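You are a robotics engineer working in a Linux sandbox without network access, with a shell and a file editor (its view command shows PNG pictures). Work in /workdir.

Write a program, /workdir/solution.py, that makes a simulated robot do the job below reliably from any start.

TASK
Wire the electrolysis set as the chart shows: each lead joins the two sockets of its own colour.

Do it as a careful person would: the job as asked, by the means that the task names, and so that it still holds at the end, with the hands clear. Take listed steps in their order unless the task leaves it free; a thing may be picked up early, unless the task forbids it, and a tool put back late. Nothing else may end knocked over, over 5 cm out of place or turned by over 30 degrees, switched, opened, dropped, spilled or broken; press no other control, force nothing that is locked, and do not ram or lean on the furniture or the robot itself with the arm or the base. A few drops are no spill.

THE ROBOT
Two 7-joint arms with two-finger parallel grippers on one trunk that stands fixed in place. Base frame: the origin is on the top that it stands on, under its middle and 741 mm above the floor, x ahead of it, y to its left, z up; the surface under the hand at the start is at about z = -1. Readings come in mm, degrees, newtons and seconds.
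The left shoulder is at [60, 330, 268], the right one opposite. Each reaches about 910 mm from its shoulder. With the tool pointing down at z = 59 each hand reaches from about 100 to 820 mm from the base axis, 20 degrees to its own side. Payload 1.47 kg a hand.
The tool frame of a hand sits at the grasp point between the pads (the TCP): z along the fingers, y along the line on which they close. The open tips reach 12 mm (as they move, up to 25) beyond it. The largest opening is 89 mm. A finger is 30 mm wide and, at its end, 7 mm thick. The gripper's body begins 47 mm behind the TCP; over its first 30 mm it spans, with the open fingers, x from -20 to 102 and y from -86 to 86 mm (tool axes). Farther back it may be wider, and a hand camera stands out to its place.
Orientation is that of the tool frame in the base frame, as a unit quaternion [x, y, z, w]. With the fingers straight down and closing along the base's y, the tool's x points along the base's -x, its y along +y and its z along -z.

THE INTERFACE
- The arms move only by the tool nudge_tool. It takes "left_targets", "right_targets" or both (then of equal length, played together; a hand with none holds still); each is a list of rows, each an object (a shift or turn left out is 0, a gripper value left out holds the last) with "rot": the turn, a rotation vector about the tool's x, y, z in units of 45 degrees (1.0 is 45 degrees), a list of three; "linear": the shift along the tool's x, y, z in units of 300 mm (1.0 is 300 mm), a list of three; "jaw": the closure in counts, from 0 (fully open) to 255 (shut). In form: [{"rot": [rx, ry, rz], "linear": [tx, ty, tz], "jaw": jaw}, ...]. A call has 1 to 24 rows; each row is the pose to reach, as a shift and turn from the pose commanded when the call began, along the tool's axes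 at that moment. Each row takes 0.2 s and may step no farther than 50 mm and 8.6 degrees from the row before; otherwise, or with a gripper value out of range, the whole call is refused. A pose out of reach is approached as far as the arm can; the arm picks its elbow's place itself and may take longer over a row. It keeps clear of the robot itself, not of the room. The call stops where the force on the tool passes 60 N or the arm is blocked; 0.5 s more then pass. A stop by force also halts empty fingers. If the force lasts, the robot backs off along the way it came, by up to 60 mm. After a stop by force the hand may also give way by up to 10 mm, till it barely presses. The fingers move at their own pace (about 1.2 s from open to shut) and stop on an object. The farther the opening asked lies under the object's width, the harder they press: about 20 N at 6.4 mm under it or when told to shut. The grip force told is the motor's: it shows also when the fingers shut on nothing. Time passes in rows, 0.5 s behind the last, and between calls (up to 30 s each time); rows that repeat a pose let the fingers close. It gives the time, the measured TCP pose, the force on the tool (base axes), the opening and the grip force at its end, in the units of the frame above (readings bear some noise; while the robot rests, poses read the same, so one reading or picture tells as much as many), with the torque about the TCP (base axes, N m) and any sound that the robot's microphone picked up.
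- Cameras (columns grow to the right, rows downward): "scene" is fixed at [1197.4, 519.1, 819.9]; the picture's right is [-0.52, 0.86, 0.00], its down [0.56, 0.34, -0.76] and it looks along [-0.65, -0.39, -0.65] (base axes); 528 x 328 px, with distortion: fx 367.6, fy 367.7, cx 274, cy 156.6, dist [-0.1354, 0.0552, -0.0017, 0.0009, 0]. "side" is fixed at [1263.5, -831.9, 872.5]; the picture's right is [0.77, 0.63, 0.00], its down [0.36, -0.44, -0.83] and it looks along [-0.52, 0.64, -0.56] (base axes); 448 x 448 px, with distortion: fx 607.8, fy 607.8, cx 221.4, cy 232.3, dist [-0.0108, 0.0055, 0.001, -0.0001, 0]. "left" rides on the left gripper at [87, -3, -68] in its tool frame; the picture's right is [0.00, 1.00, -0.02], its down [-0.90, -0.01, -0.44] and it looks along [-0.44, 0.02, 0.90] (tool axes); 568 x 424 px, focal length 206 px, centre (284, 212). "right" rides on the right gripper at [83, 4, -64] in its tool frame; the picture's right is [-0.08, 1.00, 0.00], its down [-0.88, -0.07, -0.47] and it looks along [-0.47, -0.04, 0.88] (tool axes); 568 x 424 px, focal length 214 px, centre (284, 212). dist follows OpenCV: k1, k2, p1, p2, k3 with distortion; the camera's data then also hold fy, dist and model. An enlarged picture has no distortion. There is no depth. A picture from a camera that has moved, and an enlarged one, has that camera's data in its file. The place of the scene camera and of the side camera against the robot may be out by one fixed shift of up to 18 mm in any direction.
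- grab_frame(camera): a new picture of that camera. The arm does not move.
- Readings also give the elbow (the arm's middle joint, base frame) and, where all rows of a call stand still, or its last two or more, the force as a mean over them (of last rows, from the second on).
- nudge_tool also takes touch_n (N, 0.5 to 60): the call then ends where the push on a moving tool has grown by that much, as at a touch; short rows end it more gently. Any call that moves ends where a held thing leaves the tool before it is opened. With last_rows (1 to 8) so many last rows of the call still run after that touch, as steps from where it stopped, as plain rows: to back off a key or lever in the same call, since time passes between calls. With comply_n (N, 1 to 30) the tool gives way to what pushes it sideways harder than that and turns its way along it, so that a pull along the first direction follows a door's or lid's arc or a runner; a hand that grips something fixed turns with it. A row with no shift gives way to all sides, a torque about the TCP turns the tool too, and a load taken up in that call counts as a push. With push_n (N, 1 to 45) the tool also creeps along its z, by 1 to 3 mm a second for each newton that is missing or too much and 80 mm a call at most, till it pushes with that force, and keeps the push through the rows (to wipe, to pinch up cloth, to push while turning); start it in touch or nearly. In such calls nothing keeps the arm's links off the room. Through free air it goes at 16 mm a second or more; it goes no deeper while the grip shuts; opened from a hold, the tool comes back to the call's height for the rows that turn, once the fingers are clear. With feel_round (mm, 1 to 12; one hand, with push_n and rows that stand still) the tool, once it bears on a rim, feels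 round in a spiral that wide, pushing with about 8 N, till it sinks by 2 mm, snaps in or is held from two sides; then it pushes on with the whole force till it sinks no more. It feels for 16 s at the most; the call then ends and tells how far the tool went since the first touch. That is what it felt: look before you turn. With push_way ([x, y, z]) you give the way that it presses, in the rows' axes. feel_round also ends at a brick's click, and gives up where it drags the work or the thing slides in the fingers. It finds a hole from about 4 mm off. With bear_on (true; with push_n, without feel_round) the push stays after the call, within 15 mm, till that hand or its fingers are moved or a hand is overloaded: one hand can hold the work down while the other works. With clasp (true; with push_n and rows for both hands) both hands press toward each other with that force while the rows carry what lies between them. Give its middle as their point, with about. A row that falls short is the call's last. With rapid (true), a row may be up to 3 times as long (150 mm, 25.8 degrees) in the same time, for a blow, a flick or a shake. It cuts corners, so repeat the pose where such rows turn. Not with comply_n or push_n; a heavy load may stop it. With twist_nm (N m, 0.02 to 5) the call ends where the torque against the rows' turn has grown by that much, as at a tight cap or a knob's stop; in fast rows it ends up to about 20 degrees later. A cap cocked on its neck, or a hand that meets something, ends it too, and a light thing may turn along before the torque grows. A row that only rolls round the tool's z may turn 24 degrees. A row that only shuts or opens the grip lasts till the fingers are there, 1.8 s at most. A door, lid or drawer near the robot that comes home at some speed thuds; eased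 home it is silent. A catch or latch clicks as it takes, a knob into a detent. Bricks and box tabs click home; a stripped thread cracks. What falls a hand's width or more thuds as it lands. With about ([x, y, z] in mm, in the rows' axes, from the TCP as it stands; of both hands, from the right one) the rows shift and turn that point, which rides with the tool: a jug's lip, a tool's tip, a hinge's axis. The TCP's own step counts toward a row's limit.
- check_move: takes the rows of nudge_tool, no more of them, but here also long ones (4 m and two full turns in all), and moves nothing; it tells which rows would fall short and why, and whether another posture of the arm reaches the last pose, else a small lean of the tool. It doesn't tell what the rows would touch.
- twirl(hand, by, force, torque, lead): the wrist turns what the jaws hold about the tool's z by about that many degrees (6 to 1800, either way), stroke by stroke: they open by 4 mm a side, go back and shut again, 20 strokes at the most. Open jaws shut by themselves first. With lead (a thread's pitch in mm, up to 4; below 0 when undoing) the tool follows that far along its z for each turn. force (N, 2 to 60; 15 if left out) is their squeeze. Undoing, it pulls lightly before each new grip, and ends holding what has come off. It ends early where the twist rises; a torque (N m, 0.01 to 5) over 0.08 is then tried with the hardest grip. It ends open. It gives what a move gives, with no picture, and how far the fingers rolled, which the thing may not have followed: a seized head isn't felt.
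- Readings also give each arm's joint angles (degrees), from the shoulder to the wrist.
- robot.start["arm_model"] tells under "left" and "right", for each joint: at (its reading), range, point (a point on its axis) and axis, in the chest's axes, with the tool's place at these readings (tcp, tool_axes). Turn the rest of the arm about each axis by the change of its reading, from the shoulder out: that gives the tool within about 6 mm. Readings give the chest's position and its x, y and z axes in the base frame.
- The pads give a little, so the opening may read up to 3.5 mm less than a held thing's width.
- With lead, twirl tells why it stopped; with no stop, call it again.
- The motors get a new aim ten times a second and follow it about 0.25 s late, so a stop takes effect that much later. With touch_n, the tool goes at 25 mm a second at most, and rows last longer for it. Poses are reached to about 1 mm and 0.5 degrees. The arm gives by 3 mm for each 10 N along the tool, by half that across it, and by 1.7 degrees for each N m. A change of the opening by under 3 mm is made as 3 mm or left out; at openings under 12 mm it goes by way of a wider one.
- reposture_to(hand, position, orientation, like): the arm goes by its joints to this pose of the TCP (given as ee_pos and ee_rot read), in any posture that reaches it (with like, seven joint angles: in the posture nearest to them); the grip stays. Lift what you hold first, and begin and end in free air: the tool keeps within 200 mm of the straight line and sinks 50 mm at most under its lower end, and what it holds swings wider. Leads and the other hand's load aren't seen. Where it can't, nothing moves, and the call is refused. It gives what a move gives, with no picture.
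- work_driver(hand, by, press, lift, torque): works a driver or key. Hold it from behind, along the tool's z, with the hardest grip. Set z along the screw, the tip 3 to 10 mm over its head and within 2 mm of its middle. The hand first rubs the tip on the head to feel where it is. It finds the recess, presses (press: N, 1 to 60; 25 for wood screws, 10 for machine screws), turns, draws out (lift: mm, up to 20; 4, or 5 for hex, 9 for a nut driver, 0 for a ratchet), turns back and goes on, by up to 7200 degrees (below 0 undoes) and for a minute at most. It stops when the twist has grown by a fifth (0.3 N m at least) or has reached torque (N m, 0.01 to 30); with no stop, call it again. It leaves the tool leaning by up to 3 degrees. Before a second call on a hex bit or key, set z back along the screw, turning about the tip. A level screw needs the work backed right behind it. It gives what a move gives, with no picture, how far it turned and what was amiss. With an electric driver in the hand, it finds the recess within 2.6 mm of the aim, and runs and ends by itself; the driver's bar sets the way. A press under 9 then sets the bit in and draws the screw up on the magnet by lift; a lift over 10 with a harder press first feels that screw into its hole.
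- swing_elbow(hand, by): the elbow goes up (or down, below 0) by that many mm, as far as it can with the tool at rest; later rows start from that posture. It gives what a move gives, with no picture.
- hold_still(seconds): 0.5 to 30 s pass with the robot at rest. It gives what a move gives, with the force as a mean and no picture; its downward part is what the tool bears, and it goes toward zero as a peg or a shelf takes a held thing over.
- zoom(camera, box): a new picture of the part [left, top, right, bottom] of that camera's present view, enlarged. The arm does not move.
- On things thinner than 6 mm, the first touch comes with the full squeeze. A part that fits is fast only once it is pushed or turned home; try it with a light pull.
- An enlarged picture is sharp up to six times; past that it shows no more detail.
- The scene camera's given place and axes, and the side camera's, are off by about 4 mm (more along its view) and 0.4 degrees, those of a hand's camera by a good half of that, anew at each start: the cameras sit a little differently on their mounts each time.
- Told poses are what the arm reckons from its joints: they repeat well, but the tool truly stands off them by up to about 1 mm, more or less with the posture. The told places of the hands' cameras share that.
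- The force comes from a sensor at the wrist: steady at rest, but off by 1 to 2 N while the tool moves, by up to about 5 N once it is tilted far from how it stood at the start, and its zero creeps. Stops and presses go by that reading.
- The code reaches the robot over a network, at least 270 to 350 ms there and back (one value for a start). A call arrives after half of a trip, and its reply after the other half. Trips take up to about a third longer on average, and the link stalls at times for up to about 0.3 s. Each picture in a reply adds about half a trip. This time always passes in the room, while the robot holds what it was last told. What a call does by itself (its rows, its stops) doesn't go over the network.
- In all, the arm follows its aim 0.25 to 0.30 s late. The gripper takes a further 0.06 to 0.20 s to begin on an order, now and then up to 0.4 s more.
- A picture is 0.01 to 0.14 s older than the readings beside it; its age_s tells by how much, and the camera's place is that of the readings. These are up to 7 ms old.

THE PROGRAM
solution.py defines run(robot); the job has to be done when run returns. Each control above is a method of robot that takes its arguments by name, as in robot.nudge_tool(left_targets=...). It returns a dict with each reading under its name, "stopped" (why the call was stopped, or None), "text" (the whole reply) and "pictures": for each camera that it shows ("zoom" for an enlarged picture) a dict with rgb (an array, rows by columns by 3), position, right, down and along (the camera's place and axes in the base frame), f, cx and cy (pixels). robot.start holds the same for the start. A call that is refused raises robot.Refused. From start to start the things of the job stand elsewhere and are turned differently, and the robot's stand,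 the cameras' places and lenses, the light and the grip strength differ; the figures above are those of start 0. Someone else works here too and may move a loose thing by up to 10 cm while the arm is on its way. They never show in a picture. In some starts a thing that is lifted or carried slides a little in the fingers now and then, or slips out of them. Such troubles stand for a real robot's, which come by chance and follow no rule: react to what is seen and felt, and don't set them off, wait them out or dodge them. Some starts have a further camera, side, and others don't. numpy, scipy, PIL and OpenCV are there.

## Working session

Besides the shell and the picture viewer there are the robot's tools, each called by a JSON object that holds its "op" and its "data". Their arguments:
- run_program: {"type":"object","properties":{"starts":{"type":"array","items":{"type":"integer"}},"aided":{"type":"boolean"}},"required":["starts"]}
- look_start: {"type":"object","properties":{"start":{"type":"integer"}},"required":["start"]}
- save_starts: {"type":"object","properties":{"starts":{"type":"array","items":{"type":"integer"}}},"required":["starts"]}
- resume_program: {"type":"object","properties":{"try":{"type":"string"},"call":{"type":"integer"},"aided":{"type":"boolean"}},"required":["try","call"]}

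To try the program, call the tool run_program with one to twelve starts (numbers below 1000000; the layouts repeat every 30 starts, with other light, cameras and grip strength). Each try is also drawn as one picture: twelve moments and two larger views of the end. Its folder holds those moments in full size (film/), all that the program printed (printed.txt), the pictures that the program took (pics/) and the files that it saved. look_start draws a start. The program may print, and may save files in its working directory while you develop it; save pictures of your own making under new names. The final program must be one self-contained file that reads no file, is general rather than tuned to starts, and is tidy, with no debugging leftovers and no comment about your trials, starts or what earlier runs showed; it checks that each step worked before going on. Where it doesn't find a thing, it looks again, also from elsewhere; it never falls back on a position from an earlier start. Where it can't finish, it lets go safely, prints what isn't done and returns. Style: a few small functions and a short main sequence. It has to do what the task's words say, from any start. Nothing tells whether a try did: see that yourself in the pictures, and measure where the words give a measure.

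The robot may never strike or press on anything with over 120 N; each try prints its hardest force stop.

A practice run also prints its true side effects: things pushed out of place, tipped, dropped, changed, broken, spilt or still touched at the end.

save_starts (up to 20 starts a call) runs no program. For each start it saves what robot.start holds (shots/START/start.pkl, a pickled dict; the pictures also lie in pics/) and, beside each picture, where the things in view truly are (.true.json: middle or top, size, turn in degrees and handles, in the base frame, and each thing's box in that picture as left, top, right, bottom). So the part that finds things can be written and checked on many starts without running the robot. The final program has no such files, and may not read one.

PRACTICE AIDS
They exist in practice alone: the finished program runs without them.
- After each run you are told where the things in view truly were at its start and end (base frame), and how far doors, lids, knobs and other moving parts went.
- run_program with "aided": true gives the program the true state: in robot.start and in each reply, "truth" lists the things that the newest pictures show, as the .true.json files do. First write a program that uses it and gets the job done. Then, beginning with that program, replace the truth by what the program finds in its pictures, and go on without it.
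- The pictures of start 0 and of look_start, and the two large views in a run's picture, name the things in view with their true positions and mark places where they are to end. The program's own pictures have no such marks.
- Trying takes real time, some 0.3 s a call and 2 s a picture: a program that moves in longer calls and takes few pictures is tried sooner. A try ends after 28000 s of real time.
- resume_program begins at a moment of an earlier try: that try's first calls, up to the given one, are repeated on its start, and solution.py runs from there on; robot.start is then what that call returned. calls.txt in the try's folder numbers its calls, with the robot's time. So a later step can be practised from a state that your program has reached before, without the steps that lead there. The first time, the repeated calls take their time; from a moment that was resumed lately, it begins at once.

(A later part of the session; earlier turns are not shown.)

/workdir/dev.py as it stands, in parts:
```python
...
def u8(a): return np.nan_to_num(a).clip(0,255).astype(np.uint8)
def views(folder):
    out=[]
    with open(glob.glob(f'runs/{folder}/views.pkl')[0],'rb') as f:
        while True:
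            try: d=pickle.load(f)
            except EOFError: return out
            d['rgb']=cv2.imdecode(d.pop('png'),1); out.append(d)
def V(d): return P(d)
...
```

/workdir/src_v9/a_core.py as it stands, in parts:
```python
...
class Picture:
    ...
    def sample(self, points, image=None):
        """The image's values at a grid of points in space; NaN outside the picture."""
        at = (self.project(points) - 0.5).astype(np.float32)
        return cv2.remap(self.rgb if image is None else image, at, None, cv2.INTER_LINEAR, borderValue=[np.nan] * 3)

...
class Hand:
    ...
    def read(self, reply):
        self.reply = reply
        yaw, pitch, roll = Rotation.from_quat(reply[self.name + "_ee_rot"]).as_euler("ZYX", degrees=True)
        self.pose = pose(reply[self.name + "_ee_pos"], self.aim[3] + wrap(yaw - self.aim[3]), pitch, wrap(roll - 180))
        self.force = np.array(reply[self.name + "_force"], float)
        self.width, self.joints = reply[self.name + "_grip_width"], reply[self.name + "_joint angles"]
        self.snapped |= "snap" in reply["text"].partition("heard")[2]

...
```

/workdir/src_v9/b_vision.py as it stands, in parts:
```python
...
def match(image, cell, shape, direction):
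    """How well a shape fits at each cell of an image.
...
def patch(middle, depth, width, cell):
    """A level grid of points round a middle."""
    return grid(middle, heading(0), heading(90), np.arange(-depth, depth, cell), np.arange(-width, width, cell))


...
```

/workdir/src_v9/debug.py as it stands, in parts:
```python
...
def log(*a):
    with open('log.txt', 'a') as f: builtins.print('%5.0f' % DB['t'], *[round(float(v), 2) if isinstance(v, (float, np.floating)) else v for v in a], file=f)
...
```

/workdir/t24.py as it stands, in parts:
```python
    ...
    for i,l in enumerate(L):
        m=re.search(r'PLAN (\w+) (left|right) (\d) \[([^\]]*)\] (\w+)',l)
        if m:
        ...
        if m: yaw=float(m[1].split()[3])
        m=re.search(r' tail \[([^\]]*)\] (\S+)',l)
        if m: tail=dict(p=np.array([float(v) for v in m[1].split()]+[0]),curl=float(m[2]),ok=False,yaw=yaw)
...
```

View /workdir/v/g.jpg

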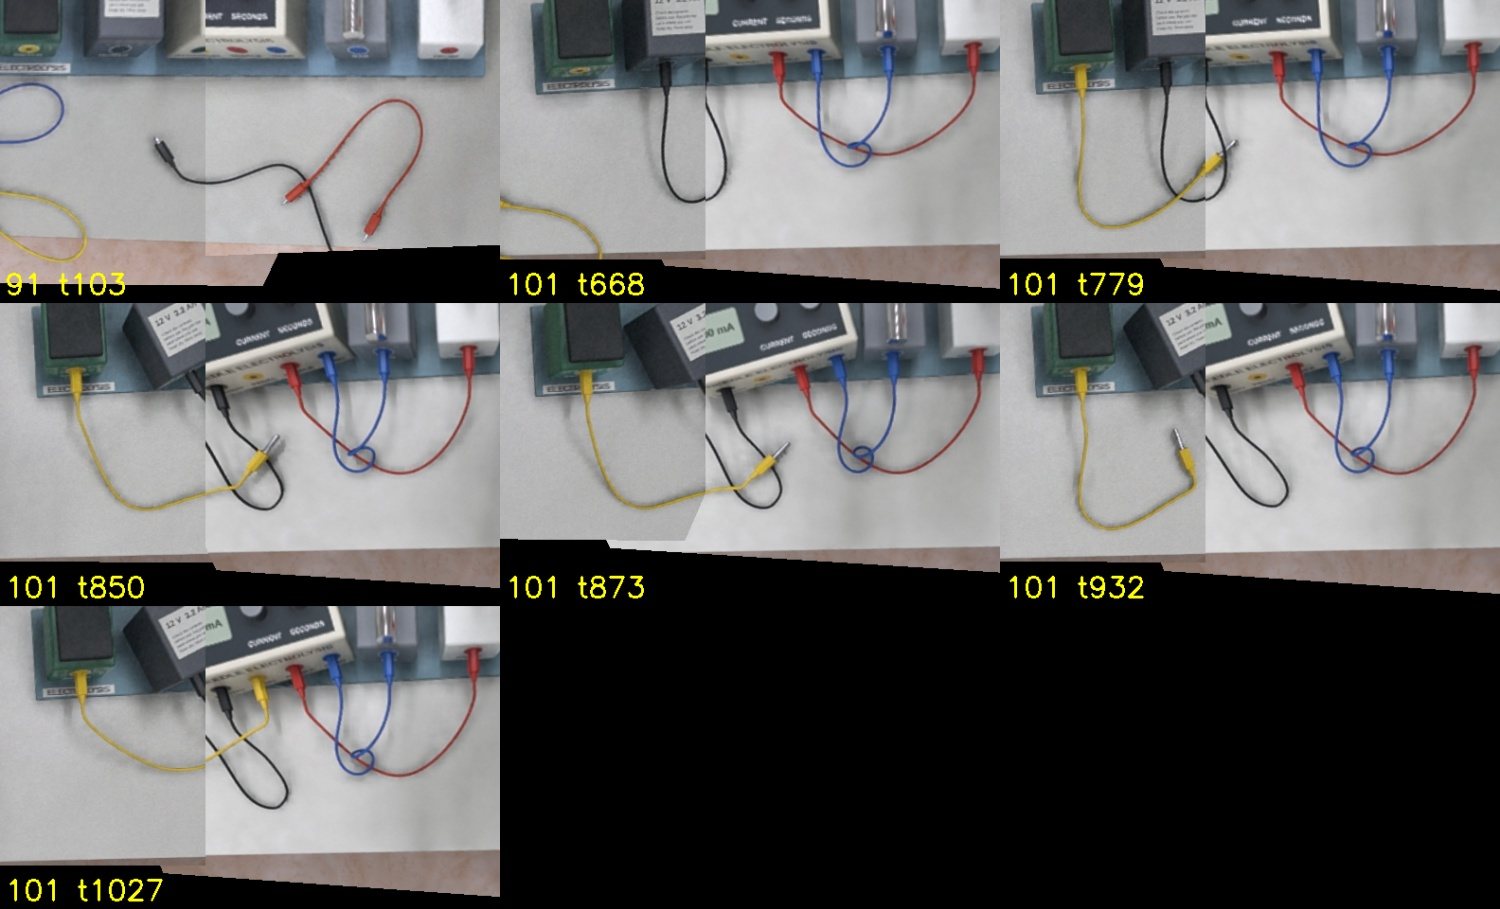

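```bash
cd /workdir && awk '$1>=779 && $1<=850' runs/037_start101/log.txt | cut -c1-140; awk '$1==1 && $2>795 && $2<850' runs/037_start101/joints.txt | cut -d' ' -f2-7,19-22; cat t18.py; python3 t18.py 037_start101:$(awk '$1>=786 && $1<=845 && $2=="view" {printf "%s%s",s,$3; s=","}' runs/037_start101/log.txt)
```

```text
  779 view 76 survey left
  779 view 77 survey right
  779 plug yellow 0.86 [625.  -21.2  -2.8] 140.0 clutter 0.08
  779 PLAN yellow left 3 [625.  -21.2  -2.8] True
  783 view 78 measure left
  785 view 79 measure left
  785 socket [494.7  32.2  32.2] 3.63 11.24 0 0.4 -0.63
  791 view 80 look_down left
  791 fine 0.91 [623.  -21.2  -2.8] 136.0
  798 NOTE land 0 4
  800 pinch left [631.  -28.2  18.7 -44.   -0.1   0. ] gap 0 width 13.7
  812 view 81 side_views right
  814 view 82 side_views right
  816 view 83 side_views right
  816 NOTE covered 3.85
  824 view 84 side_views right
  826 view 85 side_views right
  828 view 86 side_views right
  828 held 0.18 3.71 [-21.2   0.   22.8] -3
  845 TROUBLE the yellow plug sat badly in the fingers
  850 view 87 survey left
  850 view 88 survey right
  850 DRAW yellow right [650.   38.8  -2.8] -55.98 260.0 [600.  -91.2  -9.8] False
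796.1 630.2 -29.3 18.9 -43.9 -0.1 -1.1 -0.6 1.2 21.6
797.9 630.8 -28.3 19.2 -43.9 -0.1 -0.6 -0.5 0.7 22.1
799.5 631.0 -28.2 18.7 -44.0 -0.1 0.4 0.1 1.1 13.7
806.6 594.0 39.1 105.9 3.7 10.3 -0.5 -1.6 -2.2 13.7
807.9 594.4 39.4 76.1 3.7 10.2 0.1 -0.4 -1.0 13.7
814.0 599.0 39.3 87.3 3.7 10.3 -0.3 -0.7 -1.6 13.7
815.5 603.9 39.8 98.7 3.7 10.3 -0.7 -1.7 -2.6 13.7
821.9 594.7 40.0 116.2 3.6 10.3 -0.4 -0.2 -1.0 13.7
823.7 595.4 38.9 77.4 3.6 10.3 -0.1 -0.3 -1.3 13.7
826.1 598.9 39.9 88.1 3.6 10.3 -0.2 -0.4 -0.9 13.7
827.7 603.8 40.0 100.5 3.6 10.3 -0.2 -0.3 -1.0 13.7
831.3 594.4 38.8 77.2 3.6 9.8 -0.1 -0.3 -1.2 13.7
838.6 624.6 40.4 60.4 3.6 0.0 -0.2 -0.4 -0.1 13.7
841.3 625.5 41.1 21.3 3.6 0.0 -0.1 0.2 1.2 13.7
843.8 624.5 40.0 20.7 3.6 0.1 0.3 -0.5 -0.2 88.3
845.2 624.3 40.3 51.0 3.6 0.1 -0.2 -0.5 0.0 88.3
846.9 624.0 40.1 189.3 3.6 0.2 -0.1 -0.4 -0.6 88.3
# t18.py run i,j,k  raw views
from dev import *
import sys
ims=[]
for a in sys.argv[1:]:
    run,sel=a.split(':'); W=views(run)
    for i in map(int,sel.split(',')):
        im=cv2.resize(u8(W[i]['rgb']/np.median(W[i]['rgb'])*140)[...,::-1],(480,358),interpolation=cv2.INTER_AREA); cv2.putText(im,f"{run[9:]} #{i} t{W[i]['t']:.0f}",(5,25),0,.7,(0,255,255),2); ims.append(im)
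while len(ims)%3: ims.append(0*ims[0])
cv2.imwrite('v/g.jpg',np.vstack([np.hstack(ims[k:k+3]) for k in range(0,len(ims),3)]))
```

View /workdir/v/g.jpg

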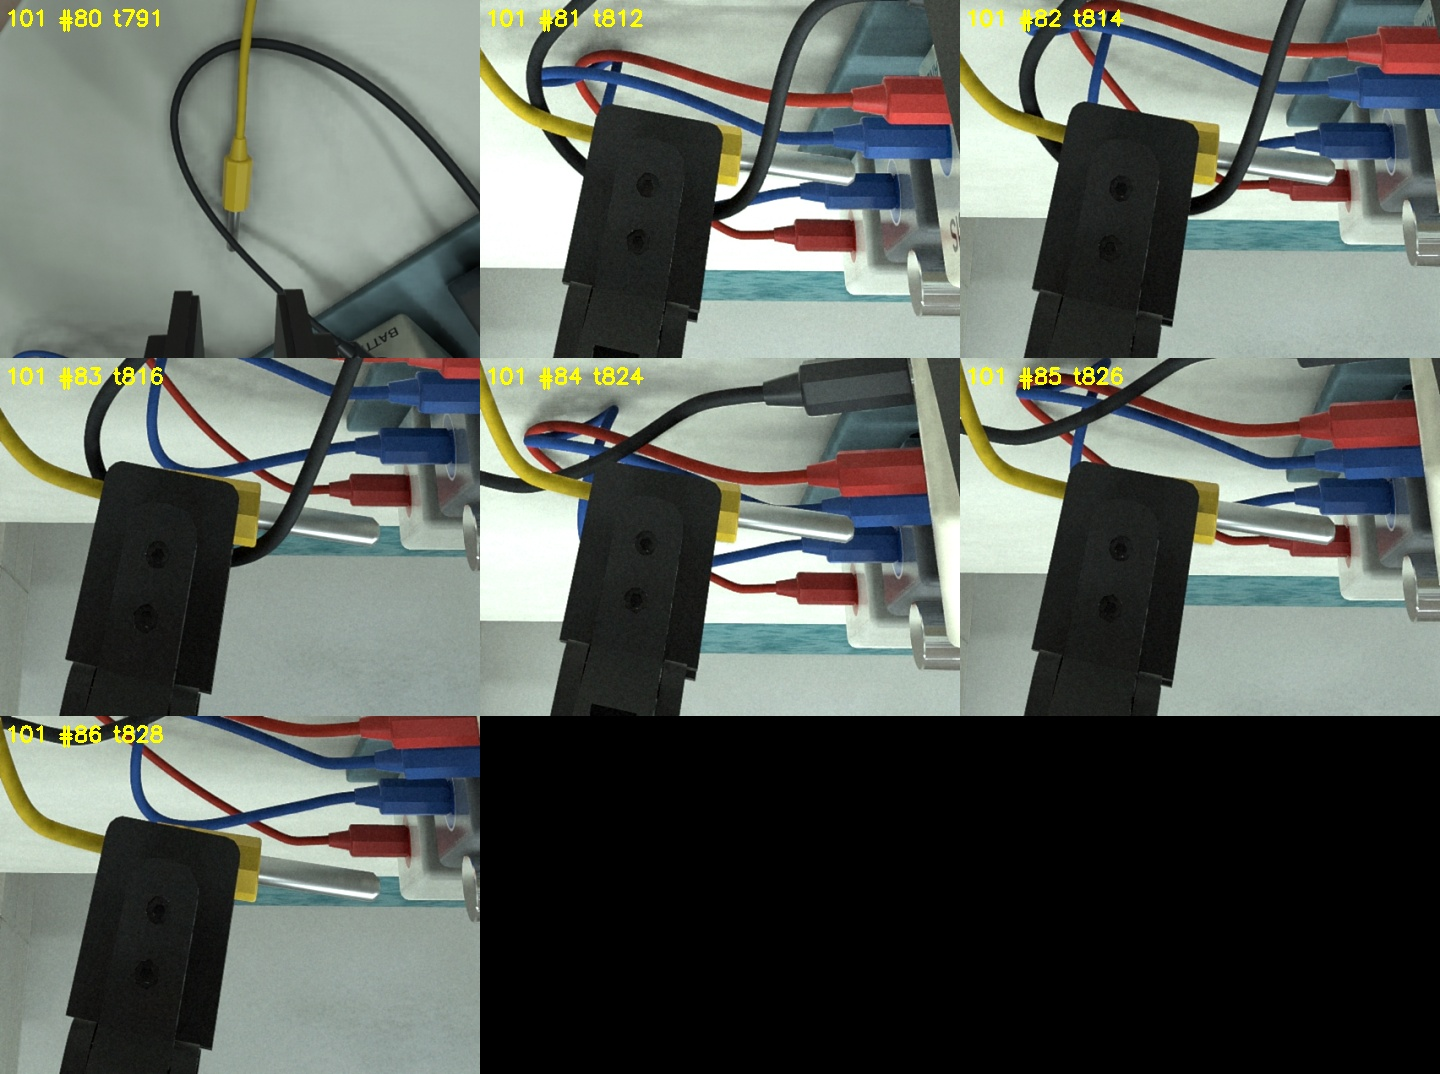

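```bash
cd /workdir; cat > t25.py <<'E'
import re,glob,sys,collections
C=collections.defaultdict(lambda:collections.Counter())
for d in sorted(sum([glob.glob('runs/'+a) for a in sys.argv[1:]],[])):
    T=open(d+'/log.txt').read(); wired=collections.Counter(); seen=set()
    for part in re.split(r'(?=PLAN|DRAW)',T)[1:]:
        m=re.match(r'PLAN (\w+) (left|right) (\d) \[[^\]]*\] (\w+)',part)
        if not m: continue
        k=(m[1],wired[m[1]])
        ok=bool(re.search(r' push .*True',part))
        if k not in seen:
            seen.add(k); c=C[k+((m[3],) if k[1] else ())]; c['n']+=1
            c['on cable']+=bool(re.search(r'land 0 [345]\n',part)); c['sweep']+=bool(re.search(r'land -?[1-9]',part)); c['covered']+='covered' in part
            c['trouble']+='TROUBLE' in part.split('push')[0] ; c['relay']+=m[4]=='False'
        wired[m[1]]+=ok
for k in sorted(C): print(k,dict(C[k]))
E
python3 t25.py '032*' '034*' '037*'; python3 sm.py 037_start9[04-9] 037_start10[048] 037_start114 | cut -c1-200
```

```text
('black', 0) {'n': 36, 'on cable': 8, 'sweep': 1, 'covered': 0, 'trouble': 4, 'relay': 4}
('black', 1, '1') {'n': 29, 'on cable': 2, 'sweep': 0, 'covered': 0, 'trouble': 2, 'relay': 0}
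('black', 1, '2') {'n': 7, 'on cable': 0, 'sweep': 0, 'covered': 0, 'trouble': 0, 'relay': 0}
('black', 2, '1') {'n': 1, 'on cable': 0, 'sweep': 0, 'covered': 0, 'trouble': 1, 'relay': 0}
('blue', 0) {'n': 36, 'on cable': 1, 'sweep': 5, 'covered': 0, 'trouble': 3, 'relay': 11}
('blue', 1, '5') {'n': 7, 'on cable': 1, 'sweep': 0, 'covered': 0, 'trouble': 1, 'relay': 0}
('blue', 1, '6') {'n': 29, 'on cable': 3, 'sweep': 2, 'covered': 0, 'trouble': 7, 'relay': 0}
('blue', 2, '5') {'n': 1, 'on cable': 0, 'sweep': 0, 'covered': 0, 'trouble': 1, 'relay': 0}
('red', 0) {'n': 35, 'on cable': 1, 'sweep': 8, 'covered': 0, 'trouble': 3, 'relay': 0}
('red', 1, '4') {'n': 30, 'on cable': 0, 'sweep': 0, 'covered': 0, 'trouble': 1, 'relay': 0}
('red', 1, '7') {'n': 3, 'on cable': 0, 'sweep': 0, 'covered': 0, 'trouble': 0, 'relay': 0}
('yellow', 0) {'n': 36, 'on cable': 2, 'sweep': 3, 'covered': 0, 'trouble': 3, 'relay': 0}
('yellow', 1, '0') {'n': 4, 'on cable': 1, 'sweep': 0, 'covered': 0, 'trouble': 1, 'relay': 0}
('yellow', 1, '3') {'n': 30, 'on cable': 4, 'sweep': 3, 'covered': 3, 'trouble': 6, 'relay': 0}
== 037_start90 12 steps
752 yel l3 (580,-32) [land 0 2] gap0 w13 [>> left [550. 31. 114. -14. 9. -0.] touch] [T: a lead caught on something or slipped out of the fingers]
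793 yel l3 (571,22) [land 0 7 land 24 4 land -24 4] [T: there was no room for the fingers round a plug]
829 DRAW yel r (601,-70) gap0 w4
== 037_start94 8 steps
== 037_start96 10 steps
56 bla r2 (565,115) [land 0 3] gap0 w13 held(-21,21,1) P(11mm,18N,S) e(1.2,-0.1)
162 bla r1 (602,-434) [land 0 4] gap0 w13 held(-20,24,1) [T: the black plug sat badly in the fingers]
479 blu r5 (528,-464) [land 0 12 land 40 0 shift -4] gap0 w13 held(-24,21,0) P(14mm,11N,S) e(-0.5,0.2)
587 blu l6 (580,24) [land 0 4] gap0 w13 held(-23,24,-8) [T: the blue plug sat badly in the fingers]
== 037_start97 9 steps
506 blu l6 (536,71) [land 56 1] gap0 w14 held(-32,20,1 s2.1) [T: the blue plug sat badly in the fingers]
== 037_start98 18 steps
47 blu f9 (549,-416) gap0 w13 [3 9 14 17 20 21 19 0]
132 bla l2 (595,178) relay [land 0 3] gap0 w13
348 red l7 (669,30) [land 0 13 land 56 2 shift 4 shift -3] gap0 w13 held(-20,22,0) P(15mm,15N,S) e(0.0,0.1)
648 blu l6 (580,32) [land 0 14 land 48 0] gap0 w6 [T: the blue plug could not be gripped]
687 DRAW blu l (605,-2) gap0 w3 [>> left [592. 87. 61. -46. 0. 0.] touch] [T: a lead caught on something or slipped out of the fingers]
721 blu l6 (536,44) gap0 w13 [T: a lead caught on something or slipped out of the fingers]
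756 DRAW blu l (602,35) gap0 w2 [>> left [609. 21. 60. -48. -0. -0.] touch] [T: a lead caught on something or slipped out of the fingers]
784 blu l6 (554,62) [land 0 4] gap0 w13 [>> left [561. 62. 80. 8. -0. -0.] touch] [>> left [582. 73. 59. 5. 0. 0.] touch] [T: a lead caught on something or slipped out of the fingers]
821 DRAW blu l (632,72) gap0 w3
853 blu l6 (559,-36) gap0 w13 held(-21,19,1) hole(-0.4,2.1,0.25) P(14mm,13N,S) e(-1.1,-0.3)
1048 yel r3 (594,-112) [land 0 5] gap0 w13 [covered 10.31] held(-17,25,-3 s2.5) [T: the yellow plug sat badly in the fingers]
1118 yel r3 (614,-70) gap0 w13 [>> right [618. -79. 88. -48. -0. 0.] touch] [T: a lead caught on something or slipped out of the fingers]
== 037_start99 10 steps
61 bla l2 (542,221) [land 0 5] gap0 w14 held(-23,24,1) [T: the black plug sat badly in the fingers]
143 bla r2 (568,-71) [land 0 11 land 24 0 shift -6 shift -2] gap0 w14 held(-19,20,-8) P(13mm,11N,S) e(1.2,0.5)
510 blu r5 (522,-406) [land 0 5] gap0 w14 held(-23,25,-3) [T: the blue plug sat badly in the fingers]
== 037_start100 8 steps
== 037_start104 10 steps
425 blu r5 (481,-380) relay [land 0 13 land -24 0 shift 9 shift 9 shift 10] gap0 w13
672 yel r0 (638,-402) [land 0 3] gap0 w13 held(-20,23,1) [T: the yellow plug sat badly in the fingers]
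== 037_start108 15 steps
57 bla l2 (576,140) [land 0 4] gap0 w14 held(-16,24,1 s2.3) [T: the black plug sat badly in the fingers]
790 yel r3 (606,-98) [land 0 4] gap0 w14 held(-21,23,-7) [T: the yellow plug sat badly in the fingers]
850 yel r3 (520,-89) gap0 w14 [>> right [530. -92. 53. -12. 0. -0.] touch] [>> right [530. -91. 53. -12. -0. -0.] touch] [T: a lead caught on something or slipped out of the fingers]
886 DRAW yel r (568,-100) gap0 w3
918 yel r3 (558,-148) [land 0 7 land 40 0] gap0 w8 [T: the yellow plug could not be gripped]
955 DRAW yel r (606,-161) gap0 w3
990 yel r3 (564,-331) [land 0 4] gap0 w14 held(-21,24,-8) [T: the yellow plug sat badly in the fingers]
1064 yel r3 (638,-50) gap0 w14 held(-22,20,-5) P(28mm,45N) e(8.9,-0.3) [boot 8.0] P(32mm,33N,S) e(4.1,0.9)
== 037_start114 8 steps
227 red l7 (559,130) [land 0 12 land 32 0 shift -5] gap0 w13 held(-22,20,0) P(14mm,14N,S) e(0.0,-0.0)
```

```bash
cd /workdir && cat > t26.py <<'E'
# t26.py colour runs : maps at the first look after the first plug went in
exec(open('dev.py').read())
import re,sys
col=sys.argv[1]; ims=[]
for d in sorted(sum([glob.glob('runs/'+a) for a in sys.argv[2:]],[])):
    T=open(d+'/log.txt').read(); first=None
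    socks=[np.array([float(v) for v in m.split()]) for m in re.findall(r'\[([^\]]*)\]',[l for l in T.split('\n') if ' sockets ' in l][-1])]
    for part in re.split(r'\n(?= *\d+ (?:PLAN|DRAW))',T)[1:]:
        m=re.match(r' *(\d+) PLAN (\w+) (left|right) (\d)',part)
        if first:
            t=int(part.split()[0]); W=[x for x in views(d[5:]) if x['tag']=='survey']; ts=np.array([x['t'] for x in W[::2]]); k=np.abs(ts-t).argmin()
            c=socks[{'blue':5,'yellow':1,'red':5,'black':1}[col]]
            pts=patch(np.array([c[0]+135,c[1]+40,2]),145,260,2.1)
            mm=[V(x).sample(pts,cv2.GaussianBlur(V(x).rgb,(0,0),.7)) for x in W[2*k:2*k+2]]; mm=[x/np.nanmedian(x)*170 for x in mm]
            im=u8(np.where(np.isnan(mm[1])|(np.isfinite(mm[0])&(pts[...,1:2]>-30)),*mm))[...,::-1].copy()
            q=(first[1]-pts[0,0,:2])/2.1; cv2.circle(im,(int(q[1]),int(q[0])),3,(0,200,0),-1)
            cv2.putText(im,first[0]+' '+d[14:]+(' T' if 'TROUBLE' in part else ''),(2,134),0,.45,(0,0,0),1); ims.append((first[0],im)); break
        if m and m[2]==col and re.search(r' push .*True',part):
            tl=re.search(r' tail \[([^\]]*)\] (\S+)',part); first=(m[3][0]+m[4]+' %+.0f'%float(tl[2]),np.array([float(v) for v in tl[1].split()]))
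ims=[i for _,i in sorted(ims,key=lambda a:a[0])]
while len(ims)%6: ims.append(0*ims[0])
cv2.imwrite('v/g.jpg',np.vstack([np.hstack(ims[k:k+6]) for k in range(0,len(ims),6)]))
E
python3 t26.py blue '032*' '034*' '037*'
```

```text
(no output)
```

View /workdir/v/g.jpg

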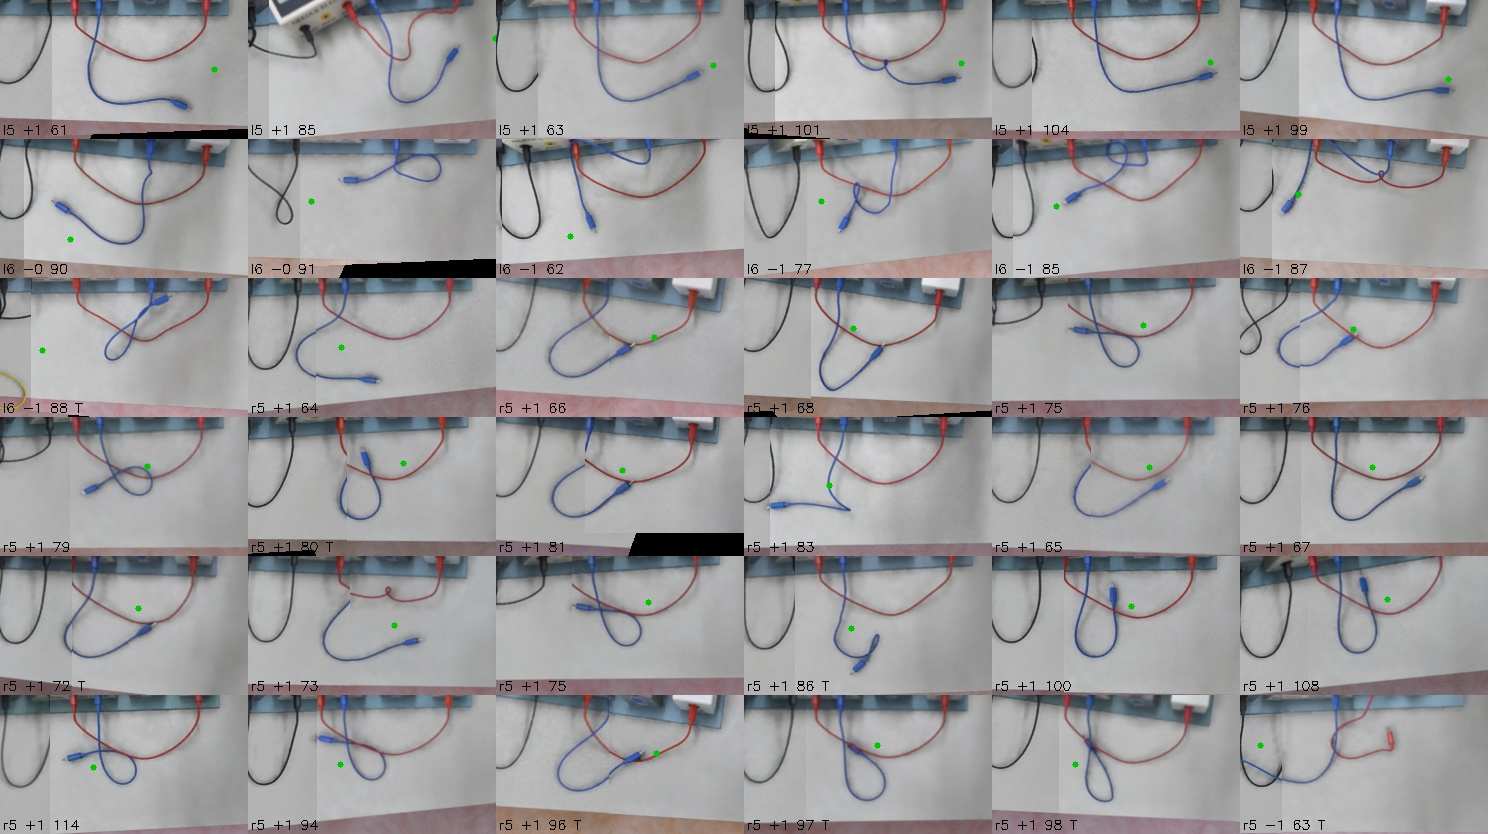

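```bash
cd /workdir && python3 t26.py yellow '032*' '034*' '037*'
```

```text
Traceback (most recent call last):
  File "/workdir/t26.py", line 19, in <module>
    tl=re.search(r' tail \[([^\]]*)\] (\S+)',part); first=(m[3][0]+m[4]+' %+.0f'%float(tl[2]),np.array([float(v) for v in tl[1].split()]))
                                                                                       ~~^^^
TypeError: 'NoneType' object is not subscriptable
```

View /workdir/v/g.jpg

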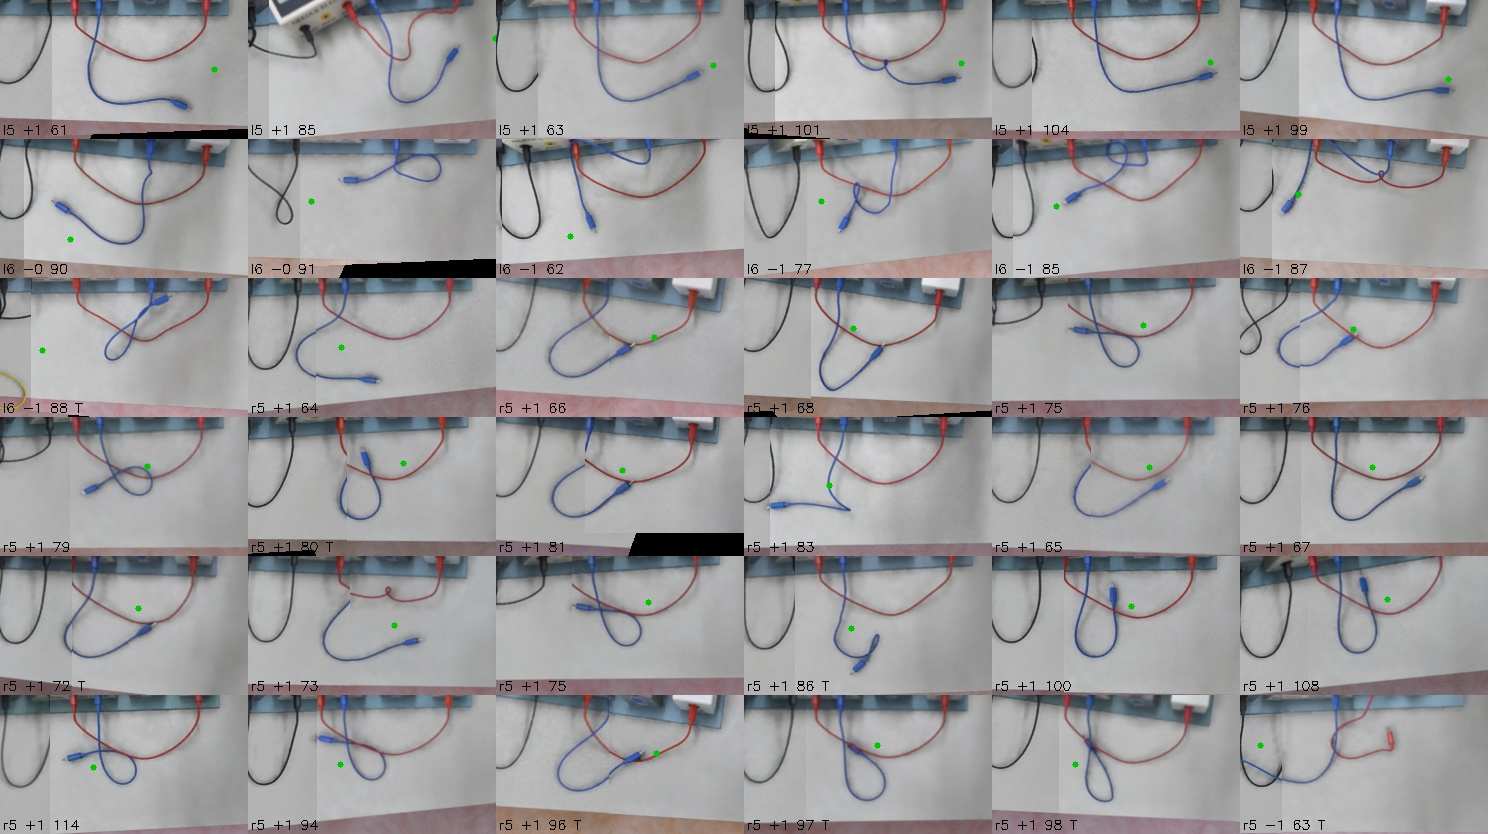

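```bash
cd /workdir && sed -i "s/if m and m\[2\]==col and re.search/if m and m[2]==col and ' tail ' in part and re.search/" t26.py && rm v/g.jpg && python3 t26.py yellow '032*' '034*' '037*'
```

```text
(no output)
```

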